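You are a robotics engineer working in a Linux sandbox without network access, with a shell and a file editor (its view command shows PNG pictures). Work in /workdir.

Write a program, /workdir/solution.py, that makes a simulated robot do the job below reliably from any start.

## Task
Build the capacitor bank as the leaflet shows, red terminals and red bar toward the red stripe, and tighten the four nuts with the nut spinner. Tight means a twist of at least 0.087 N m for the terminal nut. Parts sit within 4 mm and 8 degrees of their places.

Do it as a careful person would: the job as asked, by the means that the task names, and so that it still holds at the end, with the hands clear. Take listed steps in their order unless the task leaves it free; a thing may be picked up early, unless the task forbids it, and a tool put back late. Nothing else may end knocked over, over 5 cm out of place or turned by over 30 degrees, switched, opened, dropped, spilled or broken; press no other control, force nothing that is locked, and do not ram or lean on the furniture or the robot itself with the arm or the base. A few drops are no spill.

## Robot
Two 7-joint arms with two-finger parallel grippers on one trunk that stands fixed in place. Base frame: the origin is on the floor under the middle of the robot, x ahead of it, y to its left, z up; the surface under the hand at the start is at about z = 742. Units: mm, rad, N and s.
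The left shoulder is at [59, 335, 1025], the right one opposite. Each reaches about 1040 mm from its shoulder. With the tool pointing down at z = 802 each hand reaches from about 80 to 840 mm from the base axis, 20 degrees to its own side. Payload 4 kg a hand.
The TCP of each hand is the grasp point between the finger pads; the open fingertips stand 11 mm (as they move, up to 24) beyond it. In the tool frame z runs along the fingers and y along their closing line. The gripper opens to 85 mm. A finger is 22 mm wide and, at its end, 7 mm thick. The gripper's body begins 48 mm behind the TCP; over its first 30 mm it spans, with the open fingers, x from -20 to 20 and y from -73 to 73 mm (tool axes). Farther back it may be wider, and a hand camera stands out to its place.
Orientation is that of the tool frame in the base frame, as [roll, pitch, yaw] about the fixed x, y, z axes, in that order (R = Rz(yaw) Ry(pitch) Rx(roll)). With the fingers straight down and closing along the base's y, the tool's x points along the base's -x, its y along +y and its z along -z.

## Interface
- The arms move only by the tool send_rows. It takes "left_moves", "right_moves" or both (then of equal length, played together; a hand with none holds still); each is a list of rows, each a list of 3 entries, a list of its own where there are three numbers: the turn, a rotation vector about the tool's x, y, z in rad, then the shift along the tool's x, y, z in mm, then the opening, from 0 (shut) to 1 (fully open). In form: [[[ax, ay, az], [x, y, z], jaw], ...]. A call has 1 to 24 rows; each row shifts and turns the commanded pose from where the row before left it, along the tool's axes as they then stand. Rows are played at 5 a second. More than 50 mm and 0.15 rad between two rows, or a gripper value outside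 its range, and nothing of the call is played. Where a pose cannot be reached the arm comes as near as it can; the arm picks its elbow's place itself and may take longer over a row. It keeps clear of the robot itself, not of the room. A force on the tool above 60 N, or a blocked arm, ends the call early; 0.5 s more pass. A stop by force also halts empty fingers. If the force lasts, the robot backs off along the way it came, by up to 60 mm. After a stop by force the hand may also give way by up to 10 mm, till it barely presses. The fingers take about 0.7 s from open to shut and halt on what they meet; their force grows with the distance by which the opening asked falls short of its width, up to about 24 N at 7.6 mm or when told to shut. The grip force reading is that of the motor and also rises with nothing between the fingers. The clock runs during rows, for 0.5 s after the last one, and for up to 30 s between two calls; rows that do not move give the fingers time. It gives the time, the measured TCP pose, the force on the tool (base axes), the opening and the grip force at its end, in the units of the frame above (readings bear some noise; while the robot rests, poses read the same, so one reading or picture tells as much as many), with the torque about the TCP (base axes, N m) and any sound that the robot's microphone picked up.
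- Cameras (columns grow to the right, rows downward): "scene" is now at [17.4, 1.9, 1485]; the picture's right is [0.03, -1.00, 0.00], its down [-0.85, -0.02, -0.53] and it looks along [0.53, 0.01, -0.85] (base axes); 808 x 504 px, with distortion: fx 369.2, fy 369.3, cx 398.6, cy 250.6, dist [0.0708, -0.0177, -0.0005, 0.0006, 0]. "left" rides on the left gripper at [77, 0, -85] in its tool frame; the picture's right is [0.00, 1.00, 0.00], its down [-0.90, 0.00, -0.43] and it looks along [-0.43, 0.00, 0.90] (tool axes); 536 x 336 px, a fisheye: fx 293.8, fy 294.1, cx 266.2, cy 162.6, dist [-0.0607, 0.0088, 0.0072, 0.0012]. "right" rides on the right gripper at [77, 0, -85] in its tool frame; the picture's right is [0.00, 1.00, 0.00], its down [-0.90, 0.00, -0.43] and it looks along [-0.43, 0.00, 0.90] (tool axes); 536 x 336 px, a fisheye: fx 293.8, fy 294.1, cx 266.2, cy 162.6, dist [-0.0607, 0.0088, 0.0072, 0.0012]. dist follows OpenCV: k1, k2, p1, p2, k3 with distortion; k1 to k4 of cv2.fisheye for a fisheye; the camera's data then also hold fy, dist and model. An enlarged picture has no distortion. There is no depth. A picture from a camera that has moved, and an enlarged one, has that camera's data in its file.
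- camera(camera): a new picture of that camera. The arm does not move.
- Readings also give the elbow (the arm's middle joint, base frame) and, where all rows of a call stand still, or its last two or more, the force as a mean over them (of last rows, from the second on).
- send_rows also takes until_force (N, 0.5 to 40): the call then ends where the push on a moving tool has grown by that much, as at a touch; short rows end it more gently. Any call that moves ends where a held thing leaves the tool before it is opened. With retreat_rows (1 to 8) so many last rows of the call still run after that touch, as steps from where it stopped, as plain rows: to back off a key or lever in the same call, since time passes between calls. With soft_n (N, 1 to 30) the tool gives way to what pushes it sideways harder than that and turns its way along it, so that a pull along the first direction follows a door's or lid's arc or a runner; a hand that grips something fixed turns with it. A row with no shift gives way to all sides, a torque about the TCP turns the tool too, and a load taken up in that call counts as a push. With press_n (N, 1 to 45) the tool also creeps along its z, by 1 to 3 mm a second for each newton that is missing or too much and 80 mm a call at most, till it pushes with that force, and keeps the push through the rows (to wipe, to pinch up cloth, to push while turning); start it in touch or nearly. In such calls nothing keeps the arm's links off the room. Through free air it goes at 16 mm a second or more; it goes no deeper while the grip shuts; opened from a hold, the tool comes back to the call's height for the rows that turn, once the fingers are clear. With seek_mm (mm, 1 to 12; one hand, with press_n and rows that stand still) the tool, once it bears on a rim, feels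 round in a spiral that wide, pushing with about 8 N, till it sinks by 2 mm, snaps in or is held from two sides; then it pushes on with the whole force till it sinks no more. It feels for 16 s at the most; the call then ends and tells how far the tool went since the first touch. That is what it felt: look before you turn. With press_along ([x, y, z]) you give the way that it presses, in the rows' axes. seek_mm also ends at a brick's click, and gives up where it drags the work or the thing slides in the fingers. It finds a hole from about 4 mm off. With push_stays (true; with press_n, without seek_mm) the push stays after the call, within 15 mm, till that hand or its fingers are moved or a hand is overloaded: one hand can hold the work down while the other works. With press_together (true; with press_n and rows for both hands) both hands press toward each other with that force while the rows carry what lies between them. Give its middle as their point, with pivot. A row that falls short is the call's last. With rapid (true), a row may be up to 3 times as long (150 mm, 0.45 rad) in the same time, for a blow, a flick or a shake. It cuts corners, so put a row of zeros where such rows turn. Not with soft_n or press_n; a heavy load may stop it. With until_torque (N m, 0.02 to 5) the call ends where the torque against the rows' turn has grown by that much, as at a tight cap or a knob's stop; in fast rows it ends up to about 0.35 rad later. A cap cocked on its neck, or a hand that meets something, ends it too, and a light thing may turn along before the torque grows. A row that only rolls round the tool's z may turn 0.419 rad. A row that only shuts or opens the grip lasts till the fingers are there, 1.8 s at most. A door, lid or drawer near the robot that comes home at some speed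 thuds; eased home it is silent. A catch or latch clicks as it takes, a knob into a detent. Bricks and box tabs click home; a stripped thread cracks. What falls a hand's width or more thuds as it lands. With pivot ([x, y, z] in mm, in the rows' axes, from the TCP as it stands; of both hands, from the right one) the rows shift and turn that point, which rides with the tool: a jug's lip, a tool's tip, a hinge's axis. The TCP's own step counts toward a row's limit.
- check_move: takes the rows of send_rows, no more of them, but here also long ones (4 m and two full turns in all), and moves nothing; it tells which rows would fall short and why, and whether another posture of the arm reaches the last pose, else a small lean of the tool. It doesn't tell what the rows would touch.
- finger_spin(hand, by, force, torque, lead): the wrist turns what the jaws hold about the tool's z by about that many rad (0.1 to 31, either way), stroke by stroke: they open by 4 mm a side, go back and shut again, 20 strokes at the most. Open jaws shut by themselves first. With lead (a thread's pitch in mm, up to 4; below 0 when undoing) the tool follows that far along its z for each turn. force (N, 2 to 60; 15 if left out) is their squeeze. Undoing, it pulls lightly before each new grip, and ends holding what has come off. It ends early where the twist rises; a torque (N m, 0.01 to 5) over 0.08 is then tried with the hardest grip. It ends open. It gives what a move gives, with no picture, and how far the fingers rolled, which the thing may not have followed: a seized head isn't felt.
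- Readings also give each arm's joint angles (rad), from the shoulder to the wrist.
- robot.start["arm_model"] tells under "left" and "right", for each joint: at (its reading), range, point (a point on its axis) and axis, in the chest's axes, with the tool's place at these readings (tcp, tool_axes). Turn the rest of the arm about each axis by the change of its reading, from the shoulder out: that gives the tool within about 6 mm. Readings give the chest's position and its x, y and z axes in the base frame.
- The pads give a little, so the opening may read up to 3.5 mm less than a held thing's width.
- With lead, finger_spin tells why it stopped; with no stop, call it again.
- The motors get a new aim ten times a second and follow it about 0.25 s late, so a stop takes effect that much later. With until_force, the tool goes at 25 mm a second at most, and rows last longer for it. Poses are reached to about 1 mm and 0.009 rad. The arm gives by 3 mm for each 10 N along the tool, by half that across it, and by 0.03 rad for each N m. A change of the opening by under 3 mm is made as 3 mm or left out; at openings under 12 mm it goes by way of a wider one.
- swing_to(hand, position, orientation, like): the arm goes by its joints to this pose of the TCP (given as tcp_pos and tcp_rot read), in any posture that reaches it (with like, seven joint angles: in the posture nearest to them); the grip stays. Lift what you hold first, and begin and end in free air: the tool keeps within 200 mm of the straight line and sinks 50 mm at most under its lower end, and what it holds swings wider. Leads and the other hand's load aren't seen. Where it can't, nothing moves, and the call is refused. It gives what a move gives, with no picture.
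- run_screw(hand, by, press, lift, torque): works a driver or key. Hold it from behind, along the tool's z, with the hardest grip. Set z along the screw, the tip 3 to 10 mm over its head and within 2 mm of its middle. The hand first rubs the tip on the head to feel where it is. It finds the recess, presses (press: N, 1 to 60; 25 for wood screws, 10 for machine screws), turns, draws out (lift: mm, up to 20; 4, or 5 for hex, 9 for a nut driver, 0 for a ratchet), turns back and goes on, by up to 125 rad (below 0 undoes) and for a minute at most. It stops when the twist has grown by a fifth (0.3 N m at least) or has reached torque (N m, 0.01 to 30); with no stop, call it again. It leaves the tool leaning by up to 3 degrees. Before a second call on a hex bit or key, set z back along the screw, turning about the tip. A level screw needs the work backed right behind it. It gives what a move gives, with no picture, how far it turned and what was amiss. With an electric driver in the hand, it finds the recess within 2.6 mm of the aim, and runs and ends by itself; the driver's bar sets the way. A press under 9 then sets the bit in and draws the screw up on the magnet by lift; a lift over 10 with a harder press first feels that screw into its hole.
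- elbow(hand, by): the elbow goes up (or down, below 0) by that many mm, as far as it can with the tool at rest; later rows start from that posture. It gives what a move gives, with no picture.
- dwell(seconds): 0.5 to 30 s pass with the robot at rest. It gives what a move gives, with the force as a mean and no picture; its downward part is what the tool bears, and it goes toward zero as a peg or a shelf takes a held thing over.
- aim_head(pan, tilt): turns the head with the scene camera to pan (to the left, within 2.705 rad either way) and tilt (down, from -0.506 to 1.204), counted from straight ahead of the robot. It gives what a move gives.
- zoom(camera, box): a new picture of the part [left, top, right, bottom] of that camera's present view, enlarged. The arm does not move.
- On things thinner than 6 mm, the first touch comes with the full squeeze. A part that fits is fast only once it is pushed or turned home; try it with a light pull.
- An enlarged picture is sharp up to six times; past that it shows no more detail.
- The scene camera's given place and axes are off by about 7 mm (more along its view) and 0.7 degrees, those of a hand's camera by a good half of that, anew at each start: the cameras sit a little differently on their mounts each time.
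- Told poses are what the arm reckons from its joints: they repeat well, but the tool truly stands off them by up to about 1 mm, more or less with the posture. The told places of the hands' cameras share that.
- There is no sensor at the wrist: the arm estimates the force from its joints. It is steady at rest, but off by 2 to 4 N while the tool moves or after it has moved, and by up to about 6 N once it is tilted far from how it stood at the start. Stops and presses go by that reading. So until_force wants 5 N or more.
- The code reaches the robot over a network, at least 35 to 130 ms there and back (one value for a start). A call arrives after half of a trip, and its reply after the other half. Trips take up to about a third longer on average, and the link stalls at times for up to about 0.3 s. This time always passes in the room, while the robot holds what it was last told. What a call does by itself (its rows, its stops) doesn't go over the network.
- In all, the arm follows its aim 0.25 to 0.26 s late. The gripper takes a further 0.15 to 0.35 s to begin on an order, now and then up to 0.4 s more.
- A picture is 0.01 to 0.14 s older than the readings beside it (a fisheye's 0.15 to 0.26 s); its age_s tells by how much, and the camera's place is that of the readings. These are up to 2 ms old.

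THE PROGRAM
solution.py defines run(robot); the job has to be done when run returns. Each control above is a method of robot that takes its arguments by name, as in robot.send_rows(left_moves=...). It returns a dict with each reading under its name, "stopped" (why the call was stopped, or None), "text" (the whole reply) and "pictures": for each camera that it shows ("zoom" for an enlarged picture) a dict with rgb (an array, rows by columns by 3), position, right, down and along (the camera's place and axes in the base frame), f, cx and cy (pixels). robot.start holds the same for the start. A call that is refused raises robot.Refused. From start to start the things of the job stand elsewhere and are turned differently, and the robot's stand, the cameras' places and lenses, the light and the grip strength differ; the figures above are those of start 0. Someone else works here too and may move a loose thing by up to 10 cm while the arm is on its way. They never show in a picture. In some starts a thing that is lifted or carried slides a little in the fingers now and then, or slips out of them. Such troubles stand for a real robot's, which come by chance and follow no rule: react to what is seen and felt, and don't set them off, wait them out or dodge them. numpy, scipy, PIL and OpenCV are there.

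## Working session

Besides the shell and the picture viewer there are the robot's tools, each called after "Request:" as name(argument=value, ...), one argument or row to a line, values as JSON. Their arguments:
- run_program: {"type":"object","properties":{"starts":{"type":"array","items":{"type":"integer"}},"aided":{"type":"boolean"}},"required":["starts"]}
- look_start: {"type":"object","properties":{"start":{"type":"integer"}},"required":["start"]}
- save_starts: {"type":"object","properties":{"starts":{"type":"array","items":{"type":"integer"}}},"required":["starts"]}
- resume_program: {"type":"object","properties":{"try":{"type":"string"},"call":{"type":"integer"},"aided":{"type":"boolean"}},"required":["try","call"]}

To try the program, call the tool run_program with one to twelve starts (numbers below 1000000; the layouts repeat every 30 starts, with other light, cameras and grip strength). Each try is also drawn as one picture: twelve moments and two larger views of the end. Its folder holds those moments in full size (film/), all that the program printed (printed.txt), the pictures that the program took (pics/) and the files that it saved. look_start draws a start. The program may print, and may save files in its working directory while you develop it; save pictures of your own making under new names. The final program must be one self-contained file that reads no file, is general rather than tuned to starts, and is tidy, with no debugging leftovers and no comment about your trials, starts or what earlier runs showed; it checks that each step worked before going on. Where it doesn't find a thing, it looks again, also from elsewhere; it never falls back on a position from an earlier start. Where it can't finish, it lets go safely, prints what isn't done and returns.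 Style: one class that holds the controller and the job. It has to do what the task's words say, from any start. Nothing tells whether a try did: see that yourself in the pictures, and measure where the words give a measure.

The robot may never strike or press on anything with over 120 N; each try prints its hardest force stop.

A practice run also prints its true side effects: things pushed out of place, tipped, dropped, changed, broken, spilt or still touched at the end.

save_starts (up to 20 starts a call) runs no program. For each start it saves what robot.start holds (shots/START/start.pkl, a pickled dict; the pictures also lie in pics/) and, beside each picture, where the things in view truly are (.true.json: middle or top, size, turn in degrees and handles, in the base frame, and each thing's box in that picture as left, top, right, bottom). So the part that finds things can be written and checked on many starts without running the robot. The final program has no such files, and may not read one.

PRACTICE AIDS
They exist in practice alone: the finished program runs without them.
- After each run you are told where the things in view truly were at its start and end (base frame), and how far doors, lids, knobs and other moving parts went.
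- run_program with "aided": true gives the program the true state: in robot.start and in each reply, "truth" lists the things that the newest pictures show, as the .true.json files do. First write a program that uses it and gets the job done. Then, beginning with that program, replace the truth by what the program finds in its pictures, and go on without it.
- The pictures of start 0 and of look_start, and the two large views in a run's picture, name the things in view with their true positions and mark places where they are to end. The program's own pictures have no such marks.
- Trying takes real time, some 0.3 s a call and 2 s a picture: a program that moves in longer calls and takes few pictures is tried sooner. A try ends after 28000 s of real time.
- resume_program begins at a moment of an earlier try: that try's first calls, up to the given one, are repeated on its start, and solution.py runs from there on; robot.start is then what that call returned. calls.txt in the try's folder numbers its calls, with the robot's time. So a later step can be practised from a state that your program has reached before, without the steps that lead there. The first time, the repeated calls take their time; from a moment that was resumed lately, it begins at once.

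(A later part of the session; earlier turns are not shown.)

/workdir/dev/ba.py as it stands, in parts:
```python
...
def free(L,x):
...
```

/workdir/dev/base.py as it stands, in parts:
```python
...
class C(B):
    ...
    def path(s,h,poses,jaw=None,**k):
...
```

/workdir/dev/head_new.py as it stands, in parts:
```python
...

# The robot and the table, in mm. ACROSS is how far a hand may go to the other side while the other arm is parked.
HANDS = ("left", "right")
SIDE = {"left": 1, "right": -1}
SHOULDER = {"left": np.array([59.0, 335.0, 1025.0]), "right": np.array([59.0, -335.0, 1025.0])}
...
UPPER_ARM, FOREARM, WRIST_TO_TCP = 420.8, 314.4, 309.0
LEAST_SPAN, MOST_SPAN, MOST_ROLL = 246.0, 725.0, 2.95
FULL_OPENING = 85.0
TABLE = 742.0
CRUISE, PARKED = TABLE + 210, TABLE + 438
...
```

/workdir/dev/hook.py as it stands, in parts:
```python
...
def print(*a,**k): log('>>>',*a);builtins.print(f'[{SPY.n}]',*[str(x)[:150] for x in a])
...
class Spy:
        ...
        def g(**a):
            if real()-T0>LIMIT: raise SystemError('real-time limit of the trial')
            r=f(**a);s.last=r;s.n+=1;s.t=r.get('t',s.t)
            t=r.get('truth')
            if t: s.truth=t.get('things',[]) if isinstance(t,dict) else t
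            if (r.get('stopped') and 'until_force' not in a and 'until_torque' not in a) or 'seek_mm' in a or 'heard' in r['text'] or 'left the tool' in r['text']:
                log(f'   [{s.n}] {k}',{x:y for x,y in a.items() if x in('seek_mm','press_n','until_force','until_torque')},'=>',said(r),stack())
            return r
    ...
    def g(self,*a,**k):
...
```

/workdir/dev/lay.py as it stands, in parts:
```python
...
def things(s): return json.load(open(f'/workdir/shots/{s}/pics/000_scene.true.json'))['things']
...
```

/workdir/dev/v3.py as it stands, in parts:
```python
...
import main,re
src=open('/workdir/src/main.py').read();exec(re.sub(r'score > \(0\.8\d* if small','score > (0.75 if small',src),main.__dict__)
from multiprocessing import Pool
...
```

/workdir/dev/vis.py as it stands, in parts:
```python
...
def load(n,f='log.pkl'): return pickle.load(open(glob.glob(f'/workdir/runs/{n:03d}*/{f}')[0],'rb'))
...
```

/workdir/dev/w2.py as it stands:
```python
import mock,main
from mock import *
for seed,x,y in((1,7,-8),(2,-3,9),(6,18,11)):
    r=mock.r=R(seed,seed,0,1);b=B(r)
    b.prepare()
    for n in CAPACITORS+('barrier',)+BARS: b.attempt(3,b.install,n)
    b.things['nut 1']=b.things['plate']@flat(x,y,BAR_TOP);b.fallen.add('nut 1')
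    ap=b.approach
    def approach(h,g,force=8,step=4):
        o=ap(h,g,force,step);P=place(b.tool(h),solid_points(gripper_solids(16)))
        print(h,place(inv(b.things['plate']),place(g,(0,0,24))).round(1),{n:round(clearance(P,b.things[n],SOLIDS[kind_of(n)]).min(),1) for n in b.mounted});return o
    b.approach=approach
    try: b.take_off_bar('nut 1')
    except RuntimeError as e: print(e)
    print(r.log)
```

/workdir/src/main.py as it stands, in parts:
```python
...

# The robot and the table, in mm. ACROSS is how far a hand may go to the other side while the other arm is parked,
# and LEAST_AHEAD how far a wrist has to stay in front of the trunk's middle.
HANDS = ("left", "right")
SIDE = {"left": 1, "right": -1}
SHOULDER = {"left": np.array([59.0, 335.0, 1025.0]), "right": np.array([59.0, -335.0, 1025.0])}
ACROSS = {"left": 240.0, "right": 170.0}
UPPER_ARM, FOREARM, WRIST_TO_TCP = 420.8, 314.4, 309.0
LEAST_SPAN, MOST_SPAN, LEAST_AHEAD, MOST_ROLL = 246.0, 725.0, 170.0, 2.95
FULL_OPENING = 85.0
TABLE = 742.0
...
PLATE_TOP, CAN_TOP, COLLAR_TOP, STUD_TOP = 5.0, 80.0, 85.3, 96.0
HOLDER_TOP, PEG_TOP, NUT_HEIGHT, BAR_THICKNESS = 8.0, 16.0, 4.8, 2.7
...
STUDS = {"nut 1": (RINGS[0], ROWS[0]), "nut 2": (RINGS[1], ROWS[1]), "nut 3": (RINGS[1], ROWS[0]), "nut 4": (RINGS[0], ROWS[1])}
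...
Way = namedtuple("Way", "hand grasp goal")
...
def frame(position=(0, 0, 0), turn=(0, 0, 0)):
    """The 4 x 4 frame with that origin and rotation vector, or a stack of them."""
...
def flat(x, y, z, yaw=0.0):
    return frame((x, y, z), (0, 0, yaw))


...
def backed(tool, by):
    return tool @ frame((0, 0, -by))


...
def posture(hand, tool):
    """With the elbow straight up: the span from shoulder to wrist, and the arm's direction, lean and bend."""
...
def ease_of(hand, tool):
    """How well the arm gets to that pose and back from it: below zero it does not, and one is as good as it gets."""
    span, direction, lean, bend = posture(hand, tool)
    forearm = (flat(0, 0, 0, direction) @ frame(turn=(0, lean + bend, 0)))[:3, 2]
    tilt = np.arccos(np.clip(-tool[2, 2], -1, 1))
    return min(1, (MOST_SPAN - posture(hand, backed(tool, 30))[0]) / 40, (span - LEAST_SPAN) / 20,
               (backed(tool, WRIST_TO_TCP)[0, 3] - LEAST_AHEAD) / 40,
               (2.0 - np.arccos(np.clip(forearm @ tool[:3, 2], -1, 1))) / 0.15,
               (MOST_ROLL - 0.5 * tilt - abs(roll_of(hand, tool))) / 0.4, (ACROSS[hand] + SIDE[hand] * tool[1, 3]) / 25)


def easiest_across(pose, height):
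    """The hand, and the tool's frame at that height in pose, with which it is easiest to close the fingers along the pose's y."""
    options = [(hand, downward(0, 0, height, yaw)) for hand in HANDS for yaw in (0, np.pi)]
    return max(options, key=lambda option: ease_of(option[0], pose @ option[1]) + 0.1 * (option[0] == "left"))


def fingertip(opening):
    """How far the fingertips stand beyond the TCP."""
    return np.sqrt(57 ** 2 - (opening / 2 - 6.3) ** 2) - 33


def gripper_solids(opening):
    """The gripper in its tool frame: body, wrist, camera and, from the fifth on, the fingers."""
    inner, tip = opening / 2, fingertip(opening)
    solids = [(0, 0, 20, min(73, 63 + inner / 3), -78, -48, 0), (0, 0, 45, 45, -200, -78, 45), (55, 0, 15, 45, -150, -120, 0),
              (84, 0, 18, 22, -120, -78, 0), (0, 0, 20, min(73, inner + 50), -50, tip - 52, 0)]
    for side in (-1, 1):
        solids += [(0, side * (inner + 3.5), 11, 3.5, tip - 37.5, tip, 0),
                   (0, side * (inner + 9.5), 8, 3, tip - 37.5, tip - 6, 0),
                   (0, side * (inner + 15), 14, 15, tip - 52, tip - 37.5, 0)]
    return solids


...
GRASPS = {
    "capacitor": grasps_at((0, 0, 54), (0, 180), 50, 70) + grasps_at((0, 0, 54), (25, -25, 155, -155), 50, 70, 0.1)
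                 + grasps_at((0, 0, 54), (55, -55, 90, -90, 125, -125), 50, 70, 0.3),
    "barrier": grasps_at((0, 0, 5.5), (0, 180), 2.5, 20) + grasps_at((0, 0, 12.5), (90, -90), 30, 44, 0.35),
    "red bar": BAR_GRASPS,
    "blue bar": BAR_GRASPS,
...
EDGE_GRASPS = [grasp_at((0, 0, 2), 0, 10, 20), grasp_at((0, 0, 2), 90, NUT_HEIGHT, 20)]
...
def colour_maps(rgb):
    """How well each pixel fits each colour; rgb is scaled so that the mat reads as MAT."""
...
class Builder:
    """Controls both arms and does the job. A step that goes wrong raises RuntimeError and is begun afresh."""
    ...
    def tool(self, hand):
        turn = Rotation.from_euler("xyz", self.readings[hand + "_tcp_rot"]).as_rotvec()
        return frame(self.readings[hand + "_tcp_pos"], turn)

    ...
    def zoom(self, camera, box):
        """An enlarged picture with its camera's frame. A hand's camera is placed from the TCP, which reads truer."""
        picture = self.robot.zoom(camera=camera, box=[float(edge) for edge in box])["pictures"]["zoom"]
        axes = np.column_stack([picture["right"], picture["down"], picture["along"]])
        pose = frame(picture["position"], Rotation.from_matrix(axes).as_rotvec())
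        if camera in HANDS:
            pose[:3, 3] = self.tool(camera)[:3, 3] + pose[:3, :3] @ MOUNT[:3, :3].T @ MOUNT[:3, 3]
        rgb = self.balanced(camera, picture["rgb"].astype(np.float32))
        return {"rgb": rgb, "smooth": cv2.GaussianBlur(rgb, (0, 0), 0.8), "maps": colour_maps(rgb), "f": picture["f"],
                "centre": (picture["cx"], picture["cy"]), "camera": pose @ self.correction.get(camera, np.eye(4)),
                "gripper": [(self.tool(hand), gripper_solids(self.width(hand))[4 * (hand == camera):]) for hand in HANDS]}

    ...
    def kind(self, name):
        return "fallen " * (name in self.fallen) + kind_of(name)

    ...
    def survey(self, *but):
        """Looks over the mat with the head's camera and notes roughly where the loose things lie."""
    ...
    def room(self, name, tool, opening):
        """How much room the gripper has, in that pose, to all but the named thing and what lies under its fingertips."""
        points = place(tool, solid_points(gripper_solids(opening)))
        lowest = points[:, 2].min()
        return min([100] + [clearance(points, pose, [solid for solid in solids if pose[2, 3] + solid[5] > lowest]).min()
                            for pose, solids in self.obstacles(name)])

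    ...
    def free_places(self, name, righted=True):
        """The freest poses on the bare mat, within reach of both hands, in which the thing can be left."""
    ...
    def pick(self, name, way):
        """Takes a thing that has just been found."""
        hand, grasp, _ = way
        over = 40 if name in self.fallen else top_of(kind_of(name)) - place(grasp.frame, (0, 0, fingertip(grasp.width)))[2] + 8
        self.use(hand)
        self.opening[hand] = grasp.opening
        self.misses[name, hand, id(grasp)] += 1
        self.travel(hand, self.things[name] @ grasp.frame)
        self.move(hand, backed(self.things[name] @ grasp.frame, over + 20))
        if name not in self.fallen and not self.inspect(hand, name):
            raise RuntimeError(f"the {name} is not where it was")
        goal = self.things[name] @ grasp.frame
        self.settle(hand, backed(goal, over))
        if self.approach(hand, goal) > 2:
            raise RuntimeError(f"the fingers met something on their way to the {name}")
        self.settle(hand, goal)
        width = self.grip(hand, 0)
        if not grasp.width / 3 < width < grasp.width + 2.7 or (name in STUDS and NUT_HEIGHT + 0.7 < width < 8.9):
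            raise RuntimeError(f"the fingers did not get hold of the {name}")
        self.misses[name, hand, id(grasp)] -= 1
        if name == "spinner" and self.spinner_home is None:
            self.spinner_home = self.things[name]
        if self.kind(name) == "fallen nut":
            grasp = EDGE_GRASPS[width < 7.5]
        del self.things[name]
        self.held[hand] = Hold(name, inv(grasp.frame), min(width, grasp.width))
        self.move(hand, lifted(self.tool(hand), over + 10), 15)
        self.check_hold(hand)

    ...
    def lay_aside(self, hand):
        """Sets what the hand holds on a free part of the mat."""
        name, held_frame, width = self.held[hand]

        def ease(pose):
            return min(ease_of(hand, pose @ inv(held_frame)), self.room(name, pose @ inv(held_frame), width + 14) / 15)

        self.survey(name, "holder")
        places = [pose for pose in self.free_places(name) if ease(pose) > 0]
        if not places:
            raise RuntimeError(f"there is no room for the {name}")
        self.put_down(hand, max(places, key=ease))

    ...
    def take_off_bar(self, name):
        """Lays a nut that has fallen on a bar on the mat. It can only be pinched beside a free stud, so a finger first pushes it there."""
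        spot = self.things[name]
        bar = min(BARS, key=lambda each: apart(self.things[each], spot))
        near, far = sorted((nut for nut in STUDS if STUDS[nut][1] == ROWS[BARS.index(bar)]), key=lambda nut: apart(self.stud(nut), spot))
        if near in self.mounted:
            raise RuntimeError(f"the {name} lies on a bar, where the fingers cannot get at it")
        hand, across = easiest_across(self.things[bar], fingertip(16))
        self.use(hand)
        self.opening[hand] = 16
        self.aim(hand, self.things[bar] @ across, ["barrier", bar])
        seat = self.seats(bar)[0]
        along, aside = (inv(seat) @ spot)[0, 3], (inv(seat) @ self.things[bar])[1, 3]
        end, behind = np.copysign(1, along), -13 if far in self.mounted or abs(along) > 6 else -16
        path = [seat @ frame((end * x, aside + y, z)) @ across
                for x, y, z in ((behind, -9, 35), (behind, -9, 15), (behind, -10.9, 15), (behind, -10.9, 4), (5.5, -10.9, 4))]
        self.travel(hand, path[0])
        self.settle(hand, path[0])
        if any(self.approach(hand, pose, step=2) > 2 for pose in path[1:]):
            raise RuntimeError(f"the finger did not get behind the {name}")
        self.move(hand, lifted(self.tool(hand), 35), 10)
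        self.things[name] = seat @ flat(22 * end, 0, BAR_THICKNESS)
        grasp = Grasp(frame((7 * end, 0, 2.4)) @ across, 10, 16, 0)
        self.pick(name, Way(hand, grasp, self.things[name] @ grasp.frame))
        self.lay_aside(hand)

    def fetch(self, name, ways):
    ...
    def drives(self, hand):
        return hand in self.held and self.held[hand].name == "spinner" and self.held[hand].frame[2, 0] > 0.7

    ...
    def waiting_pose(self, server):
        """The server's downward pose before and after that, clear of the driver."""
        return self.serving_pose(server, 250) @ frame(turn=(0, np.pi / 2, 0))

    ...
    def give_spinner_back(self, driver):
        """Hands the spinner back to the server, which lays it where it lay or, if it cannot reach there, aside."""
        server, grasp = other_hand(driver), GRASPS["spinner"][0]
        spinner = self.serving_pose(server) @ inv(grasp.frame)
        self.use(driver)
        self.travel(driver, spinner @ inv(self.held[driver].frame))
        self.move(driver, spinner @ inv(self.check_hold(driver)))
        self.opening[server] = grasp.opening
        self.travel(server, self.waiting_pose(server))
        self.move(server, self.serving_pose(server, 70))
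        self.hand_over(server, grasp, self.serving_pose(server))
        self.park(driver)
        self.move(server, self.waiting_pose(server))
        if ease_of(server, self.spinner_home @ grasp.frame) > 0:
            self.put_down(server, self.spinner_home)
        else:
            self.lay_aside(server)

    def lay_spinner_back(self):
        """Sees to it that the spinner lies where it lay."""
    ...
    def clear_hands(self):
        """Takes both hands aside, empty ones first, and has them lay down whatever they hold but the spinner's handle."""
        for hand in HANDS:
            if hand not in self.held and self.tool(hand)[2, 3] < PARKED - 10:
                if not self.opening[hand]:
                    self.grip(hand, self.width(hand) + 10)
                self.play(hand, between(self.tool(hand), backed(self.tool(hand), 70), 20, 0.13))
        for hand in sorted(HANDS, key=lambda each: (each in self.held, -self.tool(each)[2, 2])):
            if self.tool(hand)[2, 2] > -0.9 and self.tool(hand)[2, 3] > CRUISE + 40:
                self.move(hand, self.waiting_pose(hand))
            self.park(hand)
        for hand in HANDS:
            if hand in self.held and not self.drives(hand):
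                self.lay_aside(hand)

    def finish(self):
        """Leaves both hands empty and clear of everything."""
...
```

```bash
cd /workdir; python3 - <<'EOF'
s=open('src/main.py').read()
def rep(a,b):
    global s
    assert s.count(a)==1,(s.count(a),a)
    s=s.replace(a,b)
rep('''# The robot and the table, in mm. ACROSS is how far a hand may go to the other side while the other arm is parked,
# and LEAST_AHEAD how far a wrist has to stay in front of the trunk's middle.
''','''# The robot and the table, in mm. ACROSS is how far a hand may go to the other side while the other arm is parked.
# A wrist at x = LEAST_AHEAD is clear of the trunk, and an elbow at y = MOST_LEFT of the wall beside the table.
''')
rep('''LEAST_SPAN, MOST_SPAN, LEAST_AHEAD, MOST_ROLL = 246.0, 725.0, 170.0, 2.95
''','''LEAST_SPAN, MOST_SPAN, MOST_ROLL = 246.0, 725.0, 2.95
LEAST_AHEAD, MOST_LEFT = 170.0, 380.0
''')
rep('''    """How well the arm gets to that pose and back from it: below zero it does not, and one is as good as it gets."""
    span, direction, lean, bend = posture(hand, tool)
    forearm = (flat(0, 0, 0, direction) @ frame(turn=(0, lean + bend, 0)))[:3, 2]
    tilt = np.arccos(np.clip(-tool[2, 2], -1, 1))
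    return min(1, (MOST_SPAN - posture(hand, backed(tool, 30))[0]) / 40, (span - LEAST_SPAN) / 20,
               (backed(tool, WRIST_TO_TCP)[0, 3] - LEAST_AHEAD) / 40,
               (2.0 - np.arccos(np.clip(forearm @ tool[:3, 2], -1, 1))) / 0.15,
''','''    """How well the arm gets to that pose and back from it: below zero it does not, and one is as good as it gets.

    Where the fingers point to one side of the arm, its elbow swings out to the other.
    """
    span, direction, lean, bend = posture(hand, tool)
    _, leftward, forearm = (flat(0, 0, 0, direction) @ frame(turn=(0, lean + bend, 0)))[:3, :3].T
    elbow = SHOULDER[hand][1] + UPPER_ARM * np.sin(lean) * np.sin(direction) + 180 * max(0, -leftward @ tool[:3, 2])
    tilt = np.arccos(np.clip(-tool[2, 2], -1, 1))
    return min(1, (MOST_SPAN - posture(hand, backed(tool, 30))[0]) / 40, (span - LEAST_SPAN) / 20,
               (tool[0, 3] - WRIST_TO_TCP * tool[0, 2] - LEAST_AHEAD) / 40, (MOST_LEFT - elbow) / 40,
               (2.0 - np.arccos(np.clip(forearm @ tool[:3, 2], -1, 1))) / 0.15,
''')
rep('''    """The gripper in its tool frame: body, wrist, camera and, from the fifth on, the fingers."""''','''    """The gripper in its tool frame: body, wrist, camera and, from the sixth on, the fingers."""''')
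rep('''(0, 0, 45, 45, -200, -78, 45), (55, 0, 15, 45, -150, -120, 0),
              (84, 0, 18, 22, -120, -78, 0), (0''','''(0, 0, 45, 45, -200, -78, 45), (0, 0, 55, 55, -360, -200, 55),
              (55, 0, 15, 45, -150, -120, 0), (84, 0, 18, 22, -120, -78, 0), (0''')
rep("[4 * (hand == camera):]","[5 * (hand == camera):]")
rep('''        if not grasp.width / 3 < width < grasp.width + 2.7 or (name in STUDS and NUT_HEIGHT + 0.7 < width < 8.9):
''','''        by_faces = width < NUT_HEIGHT + 0.7 and goal[2, 3] < TABLE + CAN_TOP
        if not grasp.width / 3 < width < grasp.width + 2.7 or (name in STUDS and width < 8.9 and not by_faces):
''')
rep("grasp = EDGE_GRASPS[width < 7.5]","grasp = EDGE_GRASPS[bool(by_faces)]")
rep('''        """Sets what the hand holds on a free part of the mat."""''','''        """Sets what the hand holds on a part of the mat that the last survey shows to be free."""''')
rep('''        self.survey(name, "holder")
        places = [pose''','''        places = [pose''')
rep('''        hand, across = easiest_across(self.things[bar], fingertip(16))
''','''        self.survey(name, "holder")
        hand, across = easiest_across(self.things[bar], fingertip(16))
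''')
rep("-13 if far in self.mounted or abs(along) > 6 else -16","np.clip(abs(along) - 19, -12.5 if far in self.mounted else -16, -9)")
rep('''        self.pick(name, Way(hand, grasp, self.things[name] @ grasp.frame))
''','''        self.pick(name, Way(hand, grasp, self.things[name] @ grasp.frame))
        self.fallen.discard(name)
''')
rep('''        else:
            self.lay_aside(server)
''','''        else:
            self.survey("holder")
            self.lay_aside(server)
''')
rep('''            if hand in self.held and not self.drives(hand):
                self.lay_aside(hand)
''','''            if hand in self.held and not self.drives(hand):
                self.survey("holder")
                self.lay_aside(hand)
''')
open('src/main.py','w').write(s)
EOF
cat > dev/e7.py <<'EOF'
import sys,pickle,glob
sys.path[:0]=['/workdir/src','/workdir/dev']
import main,main_v8 as old
from main import *
np.set_printoptions(precision=1,suppress=True)
def fat(v):
    v=dict(v);v['rgb']=v['rgb'].astype(np.float32);v['maps']=colour_maps(v['rgb']);v['smooth']=cv2.GaussianBlur(v['rgb'],(0,0),.8);return v
# how many righting places remain, old vs new
for f in sorted(glob.glob('/workdir/runs/030_*'))[int(sys.argv[1])::2]:
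    st=sorted(glob.glob(f+'/state*.pkl'),key=lambda p:int(p.split('state')[1][:-4]))[0]
    b=Builder.__new__(Builder);b.__dict__.update(pickle.load(open(st,'rb')));b.overview=fat(b.overview);out=[]
    for name in('capacitor 1','barrier','red bar','nut 1'):
        b.fallen={name};keep=b.things.pop(name,None);pl=b.free_places(name);g=EDGE_GRASPS[0] if 'nut' in name else GRASPS[b.kind(name)][0]
        for h in HANDS:
            out.append('%d>%d'%(sum(old.ease_of(h,p@g.frame)>0 for p in pl),sum(ease_of(h,p@g.frame)>0 and b.room(name,p@g.frame,g.width+14)>0 for p in pl)))
        out.append('|');b.fallen=set()
        if keep is not None: b.things[name]=keep
    print(f[-3:],*out,'serve',[round(ease_of(h,b.waiting_pose(h)),1) for h in HANDS],flush=True)
EOF
(python3 dev/e7.py 0 > /tmp/a.txt 2>&1 & python3 dev/e7.py 1 > /tmp/b.txt 2>&1; wait); cat /tmp/a.txt /tmp/b.txt
```

```text
300 40>20 39>27 | 37>7 39>14 | 45>8 36>10 | 41>10 43>21 | serve [1, 1]
302 32>20 32>29 | 34>15 34>30 | 30>18 32>29 | 34>24 34>32 | serve [1, 1]
304 41>10 42>13 | 43>19 40>19 | 31>11 33>14 | 44>15 38>16 | serve [1, 1]
306 35>15 37>22 | 42>23 42>23 | 43>12 28>17 | 36>15 40>29 | serve [1, 1]
308 34>9 39>14 | 32>13 38>21 | 40>12 44>18 | 39>20 41>22 | serve [1, 1]
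310 40>14 40>24 | 45>20 30>22 | 30>3 44>12 | 43>14 43>25 | serve [1, 1]
301 39>23 41>34 | 35>17 37>21 | 34>17 40>24 | 40>30 44>39 | serve [1, 1]
303 35>11 42>22 | 34>22 27>21 | 36>13 34>21 | 37>19 38>28 | serve [1, 1]
305 36>13 39>24 | 38>31 28>23 | 37>13 40>23 | 36>17 39>32 | serve [1, 1]
307 40>17 42>28 | 36>12 38>22 | 35>6 35>11 | 45>17 44>15 | serve [1, 1]
309 38>15 42>30 | 39>29 31>26 | 33>12 40>25 | 36>18 43>30 | serve [1, 1]
311 36>11 41>21 | 38>19 33>22 | 30>7 44>16 | 40>17 43>29 | serve [1, 1]
```

```bash
cd /workdir/dev; (timeout 110 python3 -u mock.py 0.03 0 1 2 9 5 > /tmp/m1.txt 2>&1 & (timeout 50 python3 -u w2.py | cut -c1-60 | tail -8; timeout 70 python3 -u mock.py 0.04 0 4 8 ) > /tmp/m2.txt 2>&1; wait); cat /tmp/m1.txt /tmp/m2.txt | grep -v Tight | cut -c1-330; cd ..; python3 -m pyflakes src/main.py 2>&1 | head; awk 'length>150' src/main.py | wc -l
```

```text
--- 1
calls 844 t 1706 on 9 gaps [-0.18, -0.18, -0.18, -0.18] spinner 0 caps [-3, -3] {'pictures': 192}
--- 2
calls 1001 t 1989 on 9 gaps [-0.2, -0.18, -0.18, -0.18] spinner 0 caps [-2, -1] {'pictures': 223, 'slip': 3}
--- 9
calls 851 t 1723 on 9 gaps [-0.18, -0.18, -0.18, -0.18] spinner 0 caps [-3, -3] {'pictures': 192, 'slip': 1}
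--- 5
Counter({'pictures': 47, 'hit capacitor: take_off_bar pick g
left [ -9.   20.  105.3] {'capacitor 1': np.float64(9.1), 'c
left [ -9.   21.9 105.3] {'capacitor 1': np.float64(9.4), 'c
left [-9.  21.9 94.3] {'capacitor 1': np.float64(6.8), 'capa
left [ 5.5 21.9 94.3] {'capacitor 1': np.float64(9.4), 'capa
left [29.  11.  95.4] {'capacitor 1': np.float64(26.7), 'cap
the fingers did not get hold of the nut 1
Counter({'pictures': 47, 'hit capacitor: take_off_bar pick g
--- 4
Trouble: the fingers did not get hold of the capacitor 1
python3.13: No module named pyflakes
0
```

```bash
cd /workdir; cp src/main.py solution.py; cp src/main.py dev/main_v10.py; python3 -c "import solution"
```

```text
(no output)
```

Request:
run_program(
  starts=[423,425,427,430,433,434,437,441,444,27,28,29],
)

```text
start 423: the program ran to its end; ended at 2492 s after 1711 calls; force stops 0; side effects: none; picture: runs/032_start423/film.png
truly, at the start (base frame, mm): capacitor clamp plate middle [543.0, 170.0, 756.0], turned 159.0 degrees; brown stud capacitor middle [338.0, -100.0, 790.0], turned -147.0 degrees; brown stud capacitor middle [366.0, 200.0, 790.0], turned -5.0 degrees; cream insulating barrier middle [578.0, -191.0, 753.0], turned 168.0 degrees; red bus bar middle [436.0, -162.0, 755.0], turned 81.0 degrees; blue bus bar middle [336.0, -18.0, 755.0], turned -165.0 degrees; terminal nut middle [452.0, 45.0, 760.0], turned -75.0 degrees; terminal nut middle [463.0, 5.0, 760.0], turned -75.0 degrees; terminal nut middle [474.0, -36.0, 760.0], turned -75.0 degrees; terminal nut middle [485.0, -76.0, 760.0], turned -75.0 degrees; nut spinner middle [389.0, -275.0, 757.0], turned 4.0 degrees; wooden peg holder middle [468.0, -15.0, 752.0], turned -75.0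 degrees; capacitor bank leaflet middle [794.0, 10.0, 874.0], turned -95.0 degrees; yellow test lead middle [445.0, -473.0, 744.0]; tested charger middle [682.0, -500.0, 786.0], turned -90.0 degrees; green test lead middle [335.0, -473.0, 744.0]
truly, at the end (base frame, mm): capacitor clamp plate middle [543.0, 170.0, 756.0], turned 159.0 degrees; brown stud capacitor middle [572.0, 159.0, 795.0], turned 159.0 degrees; brown stud capacitor middle [514.0, 182.0, 795.0], turned 158.0 degrees; cream insulating barrier middle [543.0, 170.0, 838.0], turned 159.0 degrees; red bus bar middle [547.0, 181.0, 846.0], turned 158.0 degrees; blue bus bar middle [539.0, 160.0, 846.0], turned -21.0 degrees; terminal nut middle [508.0, 146.0, 749.0], turned 176.0 degrees; terminal nut middle [486.0, 154.0, 749.0], turned 16.0 degrees; terminal nut middle [576.0, 169.0, 843.0], turned 179.0 degrees; terminal nut middle [510.0, 172.0, 842.0], turned 71.0 degrees; green test lead middle [335.0, -473.0, 744.0]; yellow test lead middle [445.0, -473.0, 744.0]
Trouble: the nut 1 has slipped out of the left hand
Trouble: the nut 1 has slipped out of the left hand
Trouble: the nut 3 is nowhere to be seen
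Trouble: the nut 3 is nowhere to be seen
Trouble: the nut 3 is nowhere to be seen
Trouble: the nut 3 is nowhere to be seen
Trouble: the nut 3 is nowhere to be seen
Trouble: the nut 3 is nowhere to be seen
Trouble: the nut 3 is nowhere to be seen
Trouble: the nut 3 is nowhere to be seen
Not done: starting nut 3; starting nut 4; straightening the capacitor 1; straightening the capacitor 2; tightening nut 1; tightening nut 2; tightening nut 3; tightening nut 4; laying the spinner back; straightening the capacitor 1; straightening the capacitor 2

start 425: the program ran to its end; ended at 2015 s after 1189 calls; force stops 0; side effects: none; picture: runs/032_start425/film.png
truly, at the start (base frame, mm): capacitor clamp plate middle [401.0, -86.0, 756.0], turned -76.0 degrees; brown stud capacitor middle [557.0, 9.0, 790.0], turned -108.0 degrees; brown stud capacitor middle [516.0, -113.0, 790.0], turned -12.0 degrees; cream insulating barrier middle [595.0, -201.0, 753.0], turned -14.0 degrees; red bus bar middle [529.0, 118.0, 755.0], turned 172.0 degrees; blue bus bar middle [379.0, -341.0, 755.0], turned 112.0 degrees; terminal nut middle [638.0, 79.0, 760.0], turned -94.0 degrees; terminal nut middle [633.0, -5.0, 760.0], turned -94.0 degrees; terminal nut middle [630.0, -46.0, 760.0], turned -94.0 degrees; nut spinner middle [564.0, -356.0, 757.0], turned 9.0 degrees; wooden peg holder middle [634.0, 16.0, 752.0], turned -94.0 degrees; yellow test lead middle [495.0, -523.0, 744.0]; green test lead middle [385.0, -523.0, 744.0]; capacitor bank leaflet middle [857.0, 28.0, 874.0], turned -90.0 degrees
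truly, at the end (base frame, mm): capacitor clamp plate middle [402.0, -88.0, 756.0], turned -76.0 degrees; brown stud capacitor middle [396.0, -58.0, 795.0], turned -74.0 degrees; brown stud capacitor middle [410.0, -118.0, 795.0], turned -76.0 degrees; cream insulating barrier middle [404.0, -89.0, 838.0], turned -76.0 degrees; red bus bar middle [391.0, -90.0, 846.0], turned -76.0 degrees; blue bus bar middle [414.0, -85.0, 846.0], turned 103.0 degrees; terminal nut middle [385.0, -61.0, 837.0], turned -93.0 degrees; terminal nut middle [421.0, -116.0, 837.0], turned 132.0 degrees; terminal nut middle [400.0, -121.0, 837.0], turned -94.0 degrees; terminal nut middle [406.0, -55.0, 837.0], turned -95.0 degrees; green test lead middle [385.0, -523.0, 744.0]
Tightened nut 1 with 0.23 N m.
Tightened nut 2 with 0.25 N m.
Tightened nut 3 with 0.23 N m.
Tightened nut 4 with 0.22 N m.
The bank is built and its four nuts are tight.

start 427: the program ran to its end; ended at 2132 s after 1228 calls; force stops 0; side effects: none; picture: runs/032_start427/film.png
truly, at the start (base frame, mm): capacitor clamp plate middle [369.0, 132.0, 756.0], turned -5.0 degrees; brown stud capacitor middle [429.0, -34.0, 790.0], turned 99.0 degrees; brown stud capacitor middle [560.0, 133.0, 790.0], turned -15.0 degrees; cream insulating barrier middle [553.0, -172.0, 753.0], turned -51.0 degrees; red bus bar middle [407.0, -160.0, 755.0], turned -65.0 degrees; blue bus bar middle [334.0, -137.0, 755.0], turned 76.0 degrees; terminal nut middle [579.0, 41.0, 760.0], turned -64.0 degrees; terminal nut middle [634.0, -73.0, 760.0], turned -64.0 degrees; nut spinner middle [516.0, -293.0, 757.0], turned -2.0 degrees; wooden peg holder middle [606.0, -16.0, 752.0], turned -64.0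 degrees; capacitor bank leaflet middle [797.0, -76.0, 874.0], turned -86.0 degrees; yellow test lead middle [445.0, -473.0, 744.0]
truly, at the end (base frame, mm): capacitor clamp plate middle [371.0, 129.0, 756.0], turned -7.0 degrees; brown stud capacitor middle [340.0, 133.0, 795.0], turned -4.0 degrees; brown stud capacitor middle [401.0, 124.0, 795.0], turned -6.0 degrees; cream insulating barrier middle [371.0, 129.0, 838.0], turned -8.0 degrees; red bus bar middle [370.0, 117.0, 846.0], turned -8.0 degrees; blue bus bar middle [372.0, 140.0, 846.0], turned 171.0 degrees; terminal nut middle [340.0, 122.0, 837.0], turned -35.0 degrees; terminal nut middle [403.0, 135.0, 837.0], turned -37.0 degrees; terminal nut middle [400.0, 114.0, 837.0], turned -29.0 degrees; terminal nut middle [341.0, 144.0, 837.0], turned 33.0 degrees; green test lead middle [335.0, -473.0, 744.0]; yellow test lead middle [445.0, -473.0, 744.0]
Trouble: the red bar would not go into its place
Tightened nut 1 with 0.25 N m.
Tightened nut 2 with 0.24 N m.
Tightened nut 3 with 0.23 N m.
Tightened nut 4 with 0.23 N m.
The bank is built and its four nuts are tight.

start 430: the program ran to its end; ended at 1959 s after 1147 calls; force stops 0; side effects: none; picture: runs/032_start430/film.png
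truly, at the start (base frame, mm): capacitor clamp plate middle [439.0, -58.0, 756.0], turned 91.0 degrees; brown stud capacitor middle [508.0, 130.0, 790.0], turned 25.0 degrees; brown stud capacitor middle [341.0, -89.0, 790.0], turned -98.0 degrees; cream insulating barrier middle [618.0, -70.0, 753.0], turned -99.0 degrees; red bus bar middle [366.0, 221.0, 755.0], turned -98.0 degrees; blue bus bar middle [613.0, 74.0, 755.0], turned 122.0 degrees; terminal nut middle [550.0, 59.0, 760.0], turned -91.0 degrees; terminal nut middle [549.0, 17.0, 760.0], turned -91.0 degrees; terminal nut middle [549.0, -25.0, 760.0], turned -91.0 degrees; terminal nut middle [548.0, -67.0, 760.0], turned -91.0 degrees; nut spinner middle [501.0, -252.0, 757.0], turned 16.0 degrees; wooden peg holder middle [549.0, -4.0, 752.0], turned -91.0 degrees; capacitor bank leaflet middle [793.0, 95.0, 874.0], turned -97.0 degrees; yellow test lead middle [445.0, -423.0, 744.0]; tested charger middle [682.0, -450.0, 786.0], turned -90.0 degrees; green test lead middle [335.0, -423.0, 744.0]
truly, at the end (base frame, mm): capacitor clamp plate middle [441.0, -60.0, 756.0], turned 91.0 degrees; brown stud capacitor middle [440.0, -29.0, 795.0], turned 94.0 degrees; brown stud capacitor middle [442.0, -91.0, 795.0], turned 90.0 degrees; cream insulating barrier middle [441.0, -60.0, 838.0], turned -88.0 degrees; red bus bar middle [453.0, -60.0, 846.0], turned 91.0 degrees; blue bus bar middle [430.0, -61.0, 846.0], turned -89.0 degrees; terminal nut middle [453.0, -91.0, 837.0], turned -53.0 degrees; terminal nut middle [429.0, -30.0, 837.0], turned -60.0 degrees; terminal nut middle [451.0, -29.0, 837.0], turned -48.0 degrees; terminal nut middle [431.0, -91.0, 837.0], turned -64.0 degrees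; green test lead middle [335.0, -423.0, 744.0]; green banana plug middle [358.0, -572.0, 748.0], turned -90.0 degrees; yellow test lead middle [445.0, -423.0, 744.0]; yellow banana plug middle [422.0, -572.0, 748.0], turned -90.0 degrees; green banana plug middle [312.0, -572.0, 748.0], turned -90.0 degrees
Trouble: the red bar is not where it was
Tightened nut 1 with 0.23 N m.
Tightened nut 2 with 0.29 N m.
Tightened nut 3 with 0.24 N m.
Tightened nut 4 with 0.27 N m.
The bank is built and its four nuts are tight.

start 433: the program ran to its end; ended at 1971 s after 1163 calls; force stops 0; side effects: none; picture: runs/032_start433/film.png
truly, at the start (base frame, mm): capacitor clamp plate middle [434.0, 52.0, 756.0], turned -93.0 degrees; brown stud capacitor middle [418.0, 186.0, 790.0], turned 77.0 degrees; brown stud capacitor middle [463.0, -147.0, 790.0], turned -149.0 degrees; cream insulating barrier middle [292.0, 33.0, 753.0], turned 124.0 degrees; red bus bar middle [587.0, -70.0, 755.0], turned 146.0 degrees; blue bus bar middle [396.0, -147.0, 755.0], turned 79.0 degrees; terminal nut middle [555.0, 86.0, 760.0], turned -79.0 degrees; nut spinner middle [506.0, -262.0, 757.0], turned 13.0 degrees; wooden peg holder middle [551.0, 107.0, 752.0], turned -79.0 degrees; capacitor bank leaflet middle [756.0, 58.0, 874.0], turned -94.0 degrees; yellow test lead middle [395.0, -423.0, 744.0]
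truly, at the end (base frame, mm): capacitor clamp plate middle [436.0, 50.0, 756.0], turned -94.0 degrees; brown stud capacitor middle [434.0, 20.0, 795.0], turned -91.0 degrees; brown stud capacitor middle [438.0, 81.0, 795.0], turned -91.0 degrees; cream insulating barrier middle [436.0, 50.0, 838.0], turned 86.0 degrees; red bus bar middle [424.0, 51.0, 846.0], turned -94.0 degrees; blue bus bar middle [447.0, 50.0, 846.0], turned 86.0 degrees; terminal nut middle [449.0, 81.0, 837.0], turned -34.0 degrees; terminal nut middle [423.0, 20.0, 837.0], turned -64.0 degrees; terminal nut middle [445.0, 19.0, 837.0], turned -63.0 degrees; yellow test lead middle [395.0, -423.0, 744.0]; yellow banana plug middle [372.0, -572.0, 748.0], turned -90.0 degrees; yellow banana plug middle [418.0, -572.0, 748.0], turned -90.0 degrees; green test lead middle [285.0, -423.0, 744.0]; green banana plug middle [308.0, -572.0, 748.0], turned -90.0 degrees
Tightened nut 1 with 0.23 N m.
Tightened nut 2 with 0.25 N m.
Tightened nut 3 with 0.27 N m.
Tightened nut 4 with 0.23 N m.
The bank is built and its four nuts are tight.

start 434: the program ran to its end; ended at 2041 s after 1175 calls; force stops 0; side effects: none; picture: runs/032_start434/film.png
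truly, at the start (base frame, mm): capacitor clamp plate middle [315.0, 117.0, 756.0], turned -131.0 degrees; brown stud capacitor middle [430.0, -215.0, 790.0], turned 70.0 degrees; brown stud capacitor middle [473.0, 54.0, 790.0], turned -154.0 degrees; cream insulating barrier middle [544.0, -243.0, 753.0], turned 19.0 degrees; red bus bar middle [297.0, -150.0, 755.0], turned 18.0 degrees; blue bus bar middle [468.0, -99.0, 755.0], turned 0.0 degrees; terminal nut middle [599.0, 9.0, 760.0], turned -111.0 degrees; terminal nut middle [584.0, -30.0, 760.0], turned -111.0 degrees; terminal nut middle [569.0, -69.0, 760.0], turned -111.0 degrees; terminal nut middle [553.0, -108.0, 760.0], turned -111.0 degrees; nut spinner middle [354.0, -350.0, 757.0], turned -9.0 degrees; wooden peg holder middle [576.0, -50.0, 752.0], turned -111.0 degrees; capacitor bank leaflet middle [760.0, -74.0, 874.0], turned -94.0 degrees; yellow test lead middle [395.0, -523.0, 744.0]; tested charger middle [632.0, -550.0, 786.0], turned -90.0 degrees
truly, at the end (base frame, mm): capacitor clamp plate middle [318.0, 116.0, 756.0], turned -131.0 degrees; brown stud capacitor middle [298.0, 93.0, 795.0], turned -131.0 degrees; brown stud capacitor middle [338.0, 139.0, 795.0], turned -132.0 degrees; cream insulating barrier middle [317.0, 115.0, 838.0], turned 49.0 degrees; red bus bar middle [309.0, 123.0, 846.0], turned -132.0 degrees; blue bus bar middle [327.0, 108.0, 846.0], turned 49.0 degrees; terminal nut middle [306.0, 85.0, 837.0], turned -99.0 degrees; terminal nut middle [289.0, 100.0, 837.0], turned -87.0 degrees; terminal nut middle [346.0, 131.0, 837.0], turned -105.0 degrees; yellow test lead middle [395.0, -523.0, 744.0]; nut spinner middle [354.0, -349.0, 757.0], turned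 -9.0 degrees; green test lead middle [285.0, -523.0, 744.0]
Trouble: the blue bar is not where it was
Tightened nut 1 with 0.23 N m.
Tightened nut 2 with 0.22 N m.
Tightened nut 3 with 0.23 N m.
Trouble: it found no way there; nothing moved
Tightened nut 4 with 0.24 N m.
The bank is built and its four nuts are tight.

start 437: the program ran to its end; ended at 1965 s after 1117 calls; force stops 0; side effects: none; picture: runs/032_start437/film.png
truly, at the start (base frame, mm): capacitor clamp plate middle [534.0, -89.0, 756.0], turned 161.0 degrees; brown stud capacitor middle [404.0, 229.0, 790.0], turned -98.0 degrees; brown stud capacitor middle [265.0, 258.0, 790.0], turned -98.0 degrees; cream insulating barrier middle [352.0, -74.0, 753.0], turned -111.0 degrees; red bus bar middle [357.0, 38.0, 755.0], turned -89.0 degrees; blue bus bar middle [406.0, 133.0, 755.0], turned 59.0 degrees; terminal nut middle [518.0, 159.0, 760.0], turned -102.0 degrees; terminal nut middle [509.0, 118.0, 760.0], turned -102.0 degrees; terminal nut middle [501.0, 77.0, 760.0], turned -102.0 degrees; terminal nut middle [492.0, 35.0, 760.0], turned -102.0 degrees; nut spinner middle [365.0, -224.0, 757.0], turned -1.0 degrees; capacitor bank leaflet middle [759.0, -40.0, 874.0], turned -89.0 degrees; wooden peg holder middle [505.0, 97.0, 752.0], turned -102.0 degrees; tested charger middle [632.0, -400.0, 786.0], turned -90.0 degrees; yellow test lead middle [395.0, -373.0, 744.0]; green test lead middle [285.0, -373.0, 744.0]
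truly, at the end (base frame, mm): capacitor clamp plate middle [535.0, -88.0, 756.0], turned 161.0 degrees; brown stud capacitor middle [506.0, -79.0, 795.0], turned 164.0 degrees; brown stud capacitor middle [564.0, -98.0, 795.0], turned 161.0 degrees; cream insulating barrier middle [535.0, -88.0, 838.0], turned -18.0 degrees; red bus bar middle [539.0, -77.0, 846.0], turned 162.0 degrees; blue bus bar middle [532.0, -99.0, 846.0], turned -19.0 degrees; terminal nut middle [503.0, -89.0, 837.0], turned -88.0 degrees; terminal nut middle [509.0, -68.0, 837.0], turned -100.0 degrees; terminal nut middle [561.0, -108.0, 837.0], turned -105.0 degrees; yellow banana plug middle [372.0, -522.0, 748.0], turned -90.0 degrees; yellow banana plug middle [418.0, -522.0, 748.0], turned -90.0 degrees; green banana plug middle [308.0, -522.0, 748.0], turned -90.0 degrees; yellow test lead middle [395.0, -373.0, 744.0]; green banana plug middle [262.0, -522.0, 748.0], turned -90.0 degrees
Tightened nut 1 with 0.25 N m.
Tightened nut 2 with 0.23 N m.
Tightened nut 3 with 0.23 N m.
Tightened nut 4 with 0.27 N m.
The bank is built and its four nuts are tight.

start 441: the program ran to its end; ended at 1896 s after 1149 calls; force stops 0; side effects: none; picture: runs/032_start441/film.png
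truly, at the start (base frame, mm): capacitor clamp plate middle [492.0, 11.0, 756.0], turned -89.0 degrees; brown stud capacitor middle [482.0, 267.0, 790.0], turned 113.0 degrees; brown stud capacitor middle [579.0, 198.0, 790.0], turned 88.0 degrees; cream insulating barrier middle [497.0, -154.0, 753.0], turned 21.0 degrees; red bus bar middle [391.0, -133.0, 755.0], turned -62.0 degrees; blue bus bar middle [389.0, 37.0, 755.0], turned -4.0 degrees; nut spinner middle [466.0, -251.0, 757.0], turned -6.0 degrees; wooden peg holder middle [655.0, 61.0, 752.0], turned -97.0 degrees; green test lead middle [385.0, -423.0, 744.0]; yellow test lead middle [495.0, -423.0, 744.0]; capacitor bank leaflet middle [838.0, 113.0, 874.0], turned -79.0 degrees
truly, at the end (base frame, mm): capacitor clamp plate middle [494.0, 9.0, 756.0], turned -90.0 degrees; brown stud capacitor middle [493.0, 40.0, 795.0], turned -89.0 degrees; brown stud capacitor middle [495.0, -22.0, 795.0], turned -87.0 degrees; cream insulating barrier middle [494.0, 9.0, 838.0], turned 91.0 degrees; red bus bar middle [482.0, 9.0, 846.0], turned -89.0 degrees; blue bus bar middle [505.0, 10.0, 846.0], turned 91.0 degrees; terminal nut middle [506.0, -21.0, 837.0], turned -32.0 degrees; terminal nut middle [484.0, -22.0, 837.0], turned -49.0 degrees; green test lead middle [385.0, -423.0, 744.0]; green banana plug middle [362.0, -572.0, 748.0], turned -90.0 degrees; green banana plug middle [408.0, -572.0, 748.0], turned -90.0 degrees
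Tightened nut 1 with 0.23 N m.
Tightened nut 2 with 0.27 N m.
Tightened nut 3 with 0.22 N m.
Tightened nut 4 with 0.35 N m.
The bank is built and its four nuts are tight.

start 444: the program ran to its end; ended at 1962 s after 1186 calls; force stops 0; side effects: none; picture: runs/032_start444/film.png
truly, at the start (base frame, mm): capacitor clamp plate middle [430.0, -36.0, 756.0], turned -76.0 degrees; brown stud capacitor middle [310.0, -85.0, 790.0], turned 159.0 degrees; brown stud capacitor middle [278.0, 119.0, 790.0], turned 88.0 degrees; cream insulating barrier middle [303.0, 14.0, 753.0], turned -148.0 degrees; red bus bar middle [529.0, -146.0, 755.0], turned 116.0 degrees; blue bus bar middle [606.0, -111.0, 755.0], turned 100.0 degrees; terminal nut middle [556.0, 122.0, 760.0], turned -98.0 degrees; terminal nut middle [551.0, 80.0, 760.0], turned -98.0 degrees; terminal nut middle [545.0, 38.0, 760.0], turned -98.0 degrees; terminal nut middle [539.0, -3.0, 760.0], turned -98.0 degrees; nut spinner middle [468.0, -280.0, 757.0], turned 16.0 degrees; capacitor bank leaflet middle [753.0, -93.0, 874.0], turned -85.0 degrees; wooden peg holder middle [548.0, 59.0, 752.0], turned -98.0 degrees; tested charger middle [632.0, -500.0, 786.0], turned -90.0 degrees; yellow test lead middle [395.0, -473.0, 744.0]
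truly, at the end (base frame, mm): capacitor clamp plate middle [432.0, -39.0, 756.0], turned -79.0 degrees; brown stud capacitor middle [437.0, -69.0, 795.0], turned -78.0 degrees; brown stud capacitor middle [426.0, -9.0, 795.0], turned -75.0 degrees; cream insulating barrier middle [432.0, -39.0, 838.0], turned -80.0 degrees; red bus bar middle [421.0, -42.0, 846.0], turned -80.0 degrees; blue bus bar middle [443.0, -36.0, 846.0], turned 100.0 degrees; terminal nut middle [437.0, -6.0, 837.0], turned -123.0 degrees; terminal nut middle [427.0, -72.0, 837.0], turned -102.0 degrees; terminal nut middle [448.0, -67.0, 837.0], turned -110.0 degrees; terminal nut middle [416.0, -11.0, 837.0], turned -98.0 degrees; yellow test lead middle [395.0, -473.0, 744.0]; green test lead middle [285.0, -473.0, 744.0]
Tightened nut 1 with 0.23 N m.
Tightened nut 2 with 0.29 N m.
Tightened nut 3 with 0.23 N m.
Tightened nut 4 with 0.24 N m.
The bank is built and its four nuts are tight.

start 27: the program ran to its end; ended at 2204 s after 1266 calls; force stops 0; side effects: none; picture: runs/032_start27/film.png
truly, at the start (base frame, mm): capacitor clamp plate middle [413.0, -126.0, 756.0], turned -97.0 degrees; brown stud capacitor middle [380.0, 209.0, 790.0], turned -10.0 degrees; brown stud capacitor middle [331.0, 83.0, 790.0], turned -70.0 degrees; cream insulating barrier middle [559.0, -159.0, 753.0], turned 34.0 degrees; red bus bar middle [281.0, -49.0, 755.0], turned -54.0 degrees; blue bus bar middle [273.0, -198.0, 755.0], turned -49.0 degrees; terminal nut middle [517.0, 62.0, 760.0], turned -76.0 degrees; terminal nut middle [528.0, 21.0, 760.0], turned -76.0 degrees; nut spinner middle [487.0, -322.0, 757.0], turned -23.0 degrees; wooden peg holder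 middle [533.0, 1.0, 752.0], turned -76.0 degrees; capacitor bank leaflet middle [780.0, -48.0, 874.0], turned -91.0 degrees; yellow test lead middle [395.0, -523.0, 744.0]; tested charger middle [632.0, -550.0, 786.0], turned -90.0 degrees
truly, at the end (base frame, mm): capacitor clamp plate middle [415.0, -129.0, 756.0], turned -98.0 degrees; brown stud capacitor middle [411.0, -160.0, 795.0], turned -98.0 degrees; brown stud capacitor middle [419.0, -99.0, 795.0], turned -98.0 degrees; cream insulating barrier middle [415.0, -129.0, 838.0], turned 82.0 degrees; red bus bar middle [404.0, -127.0, 846.0], turned -99.0 degrees; blue bus bar middle [426.0, -130.0, 846.0], turned 83.0 degrees; terminal nut middle [422.0, -162.0, 837.0], turned -59.0 degrees; terminal nut middle [400.0, -159.0, 837.0], turned -52.0 degrees; yellow test lead middle [395.0, -523.0, 744.0]; green test lead middle [285.0, -523.0, 744.0]
Trouble: the blue bar would not go into its place
Tightened nut 1 with 0.23 N m.
Tightened nut 2 with 0.23 N m.
Tightened nut 3 with 0.23 N m.
Tightened nut 4 with 0.23 N m.
The bank is built and its four nuts are tight.

start 28: the program ran to its end; ended at 1705 s after 919 calls; force stops 0; side effects: none; picture: runs/032_start28/film.png
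truly, at the start (base frame, mm): capacitor clamp plate middle [495.0, 172.0, 756.0], turned 72.0 degrees; brown stud capacitor middle [394.0, 12.0, 790.0], turned 55.0 degrees; brown stud capacitor middle [381.0, -102.0, 790.0], turned -74.0 degrees; cream insulating barrier middle [426.0, -249.0, 753.0], turned 62.0 degrees; red bus bar middle [268.0, -45.0, 755.0], turned -127.0 degrees; blue bus bar middle [291.0, -179.0, 755.0], turned -162.0 degrees; terminal nut middle [515.0, -57.0, 760.0], turned -72.0 degrees; terminal nut middle [528.0, -97.0, 760.0], turned -72.0 degrees; terminal nut middle [541.0, -137.0, 760.0], turned -72.0 degrees; terminal nut middle [554.0, -177.0, 760.0], turned -72.0 degrees; capacitor bank leaflet middle [727.0, -185.0, 874.0], turned -86.0 degrees; nut spinner middle [469.0, -346.0, 757.0], turned -1.0 degrees; wooden peg holder middle [535.0, -117.0, 752.0], turned -72.0 degrees; tested charger middle [632.0, -550.0, 786.0], turned -90.0 degrees; yellow test lead middle [395.0, -523.0, 744.0]; green test lead middle [285.0, -523.0, 744.0]
truly, at the end (base frame, mm): capacitor clamp plate middle [496.0, 171.0, 756.0], turned 71.0 degrees; brown stud capacitor middle [506.0, 201.0, 795.0], turned 68.0 degrees; brown stud capacitor middle [485.0, 141.0, 795.0], turned 63.0 degrees; cream insulating barrier middle [496.0, 170.0, 838.0], turned 71.0 degrees; red bus bar middle [505.0, 167.0, 846.0], turned 71.0 degrees; blue bus bar middle [485.0, 174.0, 846.0], turned -109.0 degrees; terminal nut middle [495.0, 136.0, 842.0], turned 47.0 degrees; terminal nut middle [495.0, 205.0, 842.0], turned 38.0 degrees; terminal nut middle [516.0, 196.0, 842.0], turned 40.0 degrees; terminal nut middle [473.0, 154.0, 837.0], turned 123.0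 degrees; yellow test lead middle [395.0, -523.0, 744.0]; green test lead middle [285.0, -523.0, 744.0]
Trouble: the red bar is not where it was
Trouble: the blue bar has slipped out of the left hand
Trouble: the blue bar has slipped out of the left hand
Trouble: the blue bar has slipped out of the left hand
Trouble: the fingers did not get hold of the nut 4
Trouble: the nut 4 is not on its stud
Trouble: the fingers met something on their way to the nut 4
Trouble: the fingers met something on their way to the nut 4
Trouble: the fingers met something on their way to the nut 4
Trouble: the fingers met something on their way to the nut 4
Trouble: the fingers met something on their way to the nut 4
Trouble: the fingers met something on their way to the nut 4
Not done: starting nut 4; straightening the capacitor 1; straightening the capacitor 2; tightening nut 1; tightening nut 2; tightening nut 3; tightening nut 4; laying the spinner back; straightening the capacitor 1; straightening the capacitor 2

start 29: the program ran to its end; ended at 2355 s after 1360 calls; force stops 0; side effects: none; picture: runs/032_start29/film.png
truly, at the start (base frame, mm): capacitor clamp plate middle [451.0, -188.0, 756.0], turned -24.0 degrees; brown stud capacitor middle [672.0, 67.0, 790.0], turned 114.0 degrees; brown stud capacitor middle [444.0, 34.0, 790.0], turned -41.0 degrees; cream insulating barrier middle [608.0, -204.0, 753.0], turned 179.0 degrees; red bus bar middle [575.0, 109.0, 755.0], turned -24.0 degrees; blue bus bar middle [535.0, 14.0, 755.0], turned -45.0 degrees; terminal nut middle [664.0, -15.0, 760.0], turned -98.0 degrees; terminal nut middle [657.0, -57.0, 760.0], turned -98.0 degrees; terminal nut middle [651.0, -98.0, 760.0], turned -98.0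 degrees; terminal nut middle [645.0, -140.0, 760.0], turned -98.0 degrees; nut spinner middle [596.0, -358.0, 757.0], turned 12.0 degrees; wooden peg holder middle [654.0, -77.0, 752.0], turned -98.0 degrees; yellow test lead middle [495.0, -523.0, 744.0]; green test lead middle [385.0, -523.0, 744.0]; tested charger middle [732.0, -550.0, 786.0], turned -90.0 degrees; capacitor bank leaflet middle [835.0, -83.0, 874.0], turned -92.0 degrees
truly, at the end (base frame, mm): capacitor clamp plate middle [454.0, -186.0, 756.0], turned -25.0 degrees; brown stud capacitor middle [482.0, -199.0, 795.0], turned -27.0 degrees; brown stud capacitor middle [426.0, -172.0, 795.0], turned -22.0 degrees; cream insulating barrier middle [454.0, -186.0, 838.0], turned 154.0 degrees; red bus bar middle [449.0, -196.0, 846.0], turned -25.0 degrees; blue bus bar middle [458.0, -175.0, 846.0], turned 155.0 degrees; terminal nut middle [430.0, -162.0, 837.0], turned -109.0 degrees; terminal nut middle [477.0, -208.0, 837.0], turned -63.0 degrees; terminal nut middle [486.0, -189.0, 837.0], turned -65.0 degrees; terminal nut middle [422.0, -183.0, 837.0], turned -76.0 degrees; green test lead middle [385.0, -523.0, 744.0]
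Tightened nut 1 with 0.36 N m.
Tightened nut 2 with 0.22 N m.
Tightened nut 3 with 0.24 N m.
Tightened nut 4 with 0.23 N m.
The bank is built and its four nuts are tight.
```

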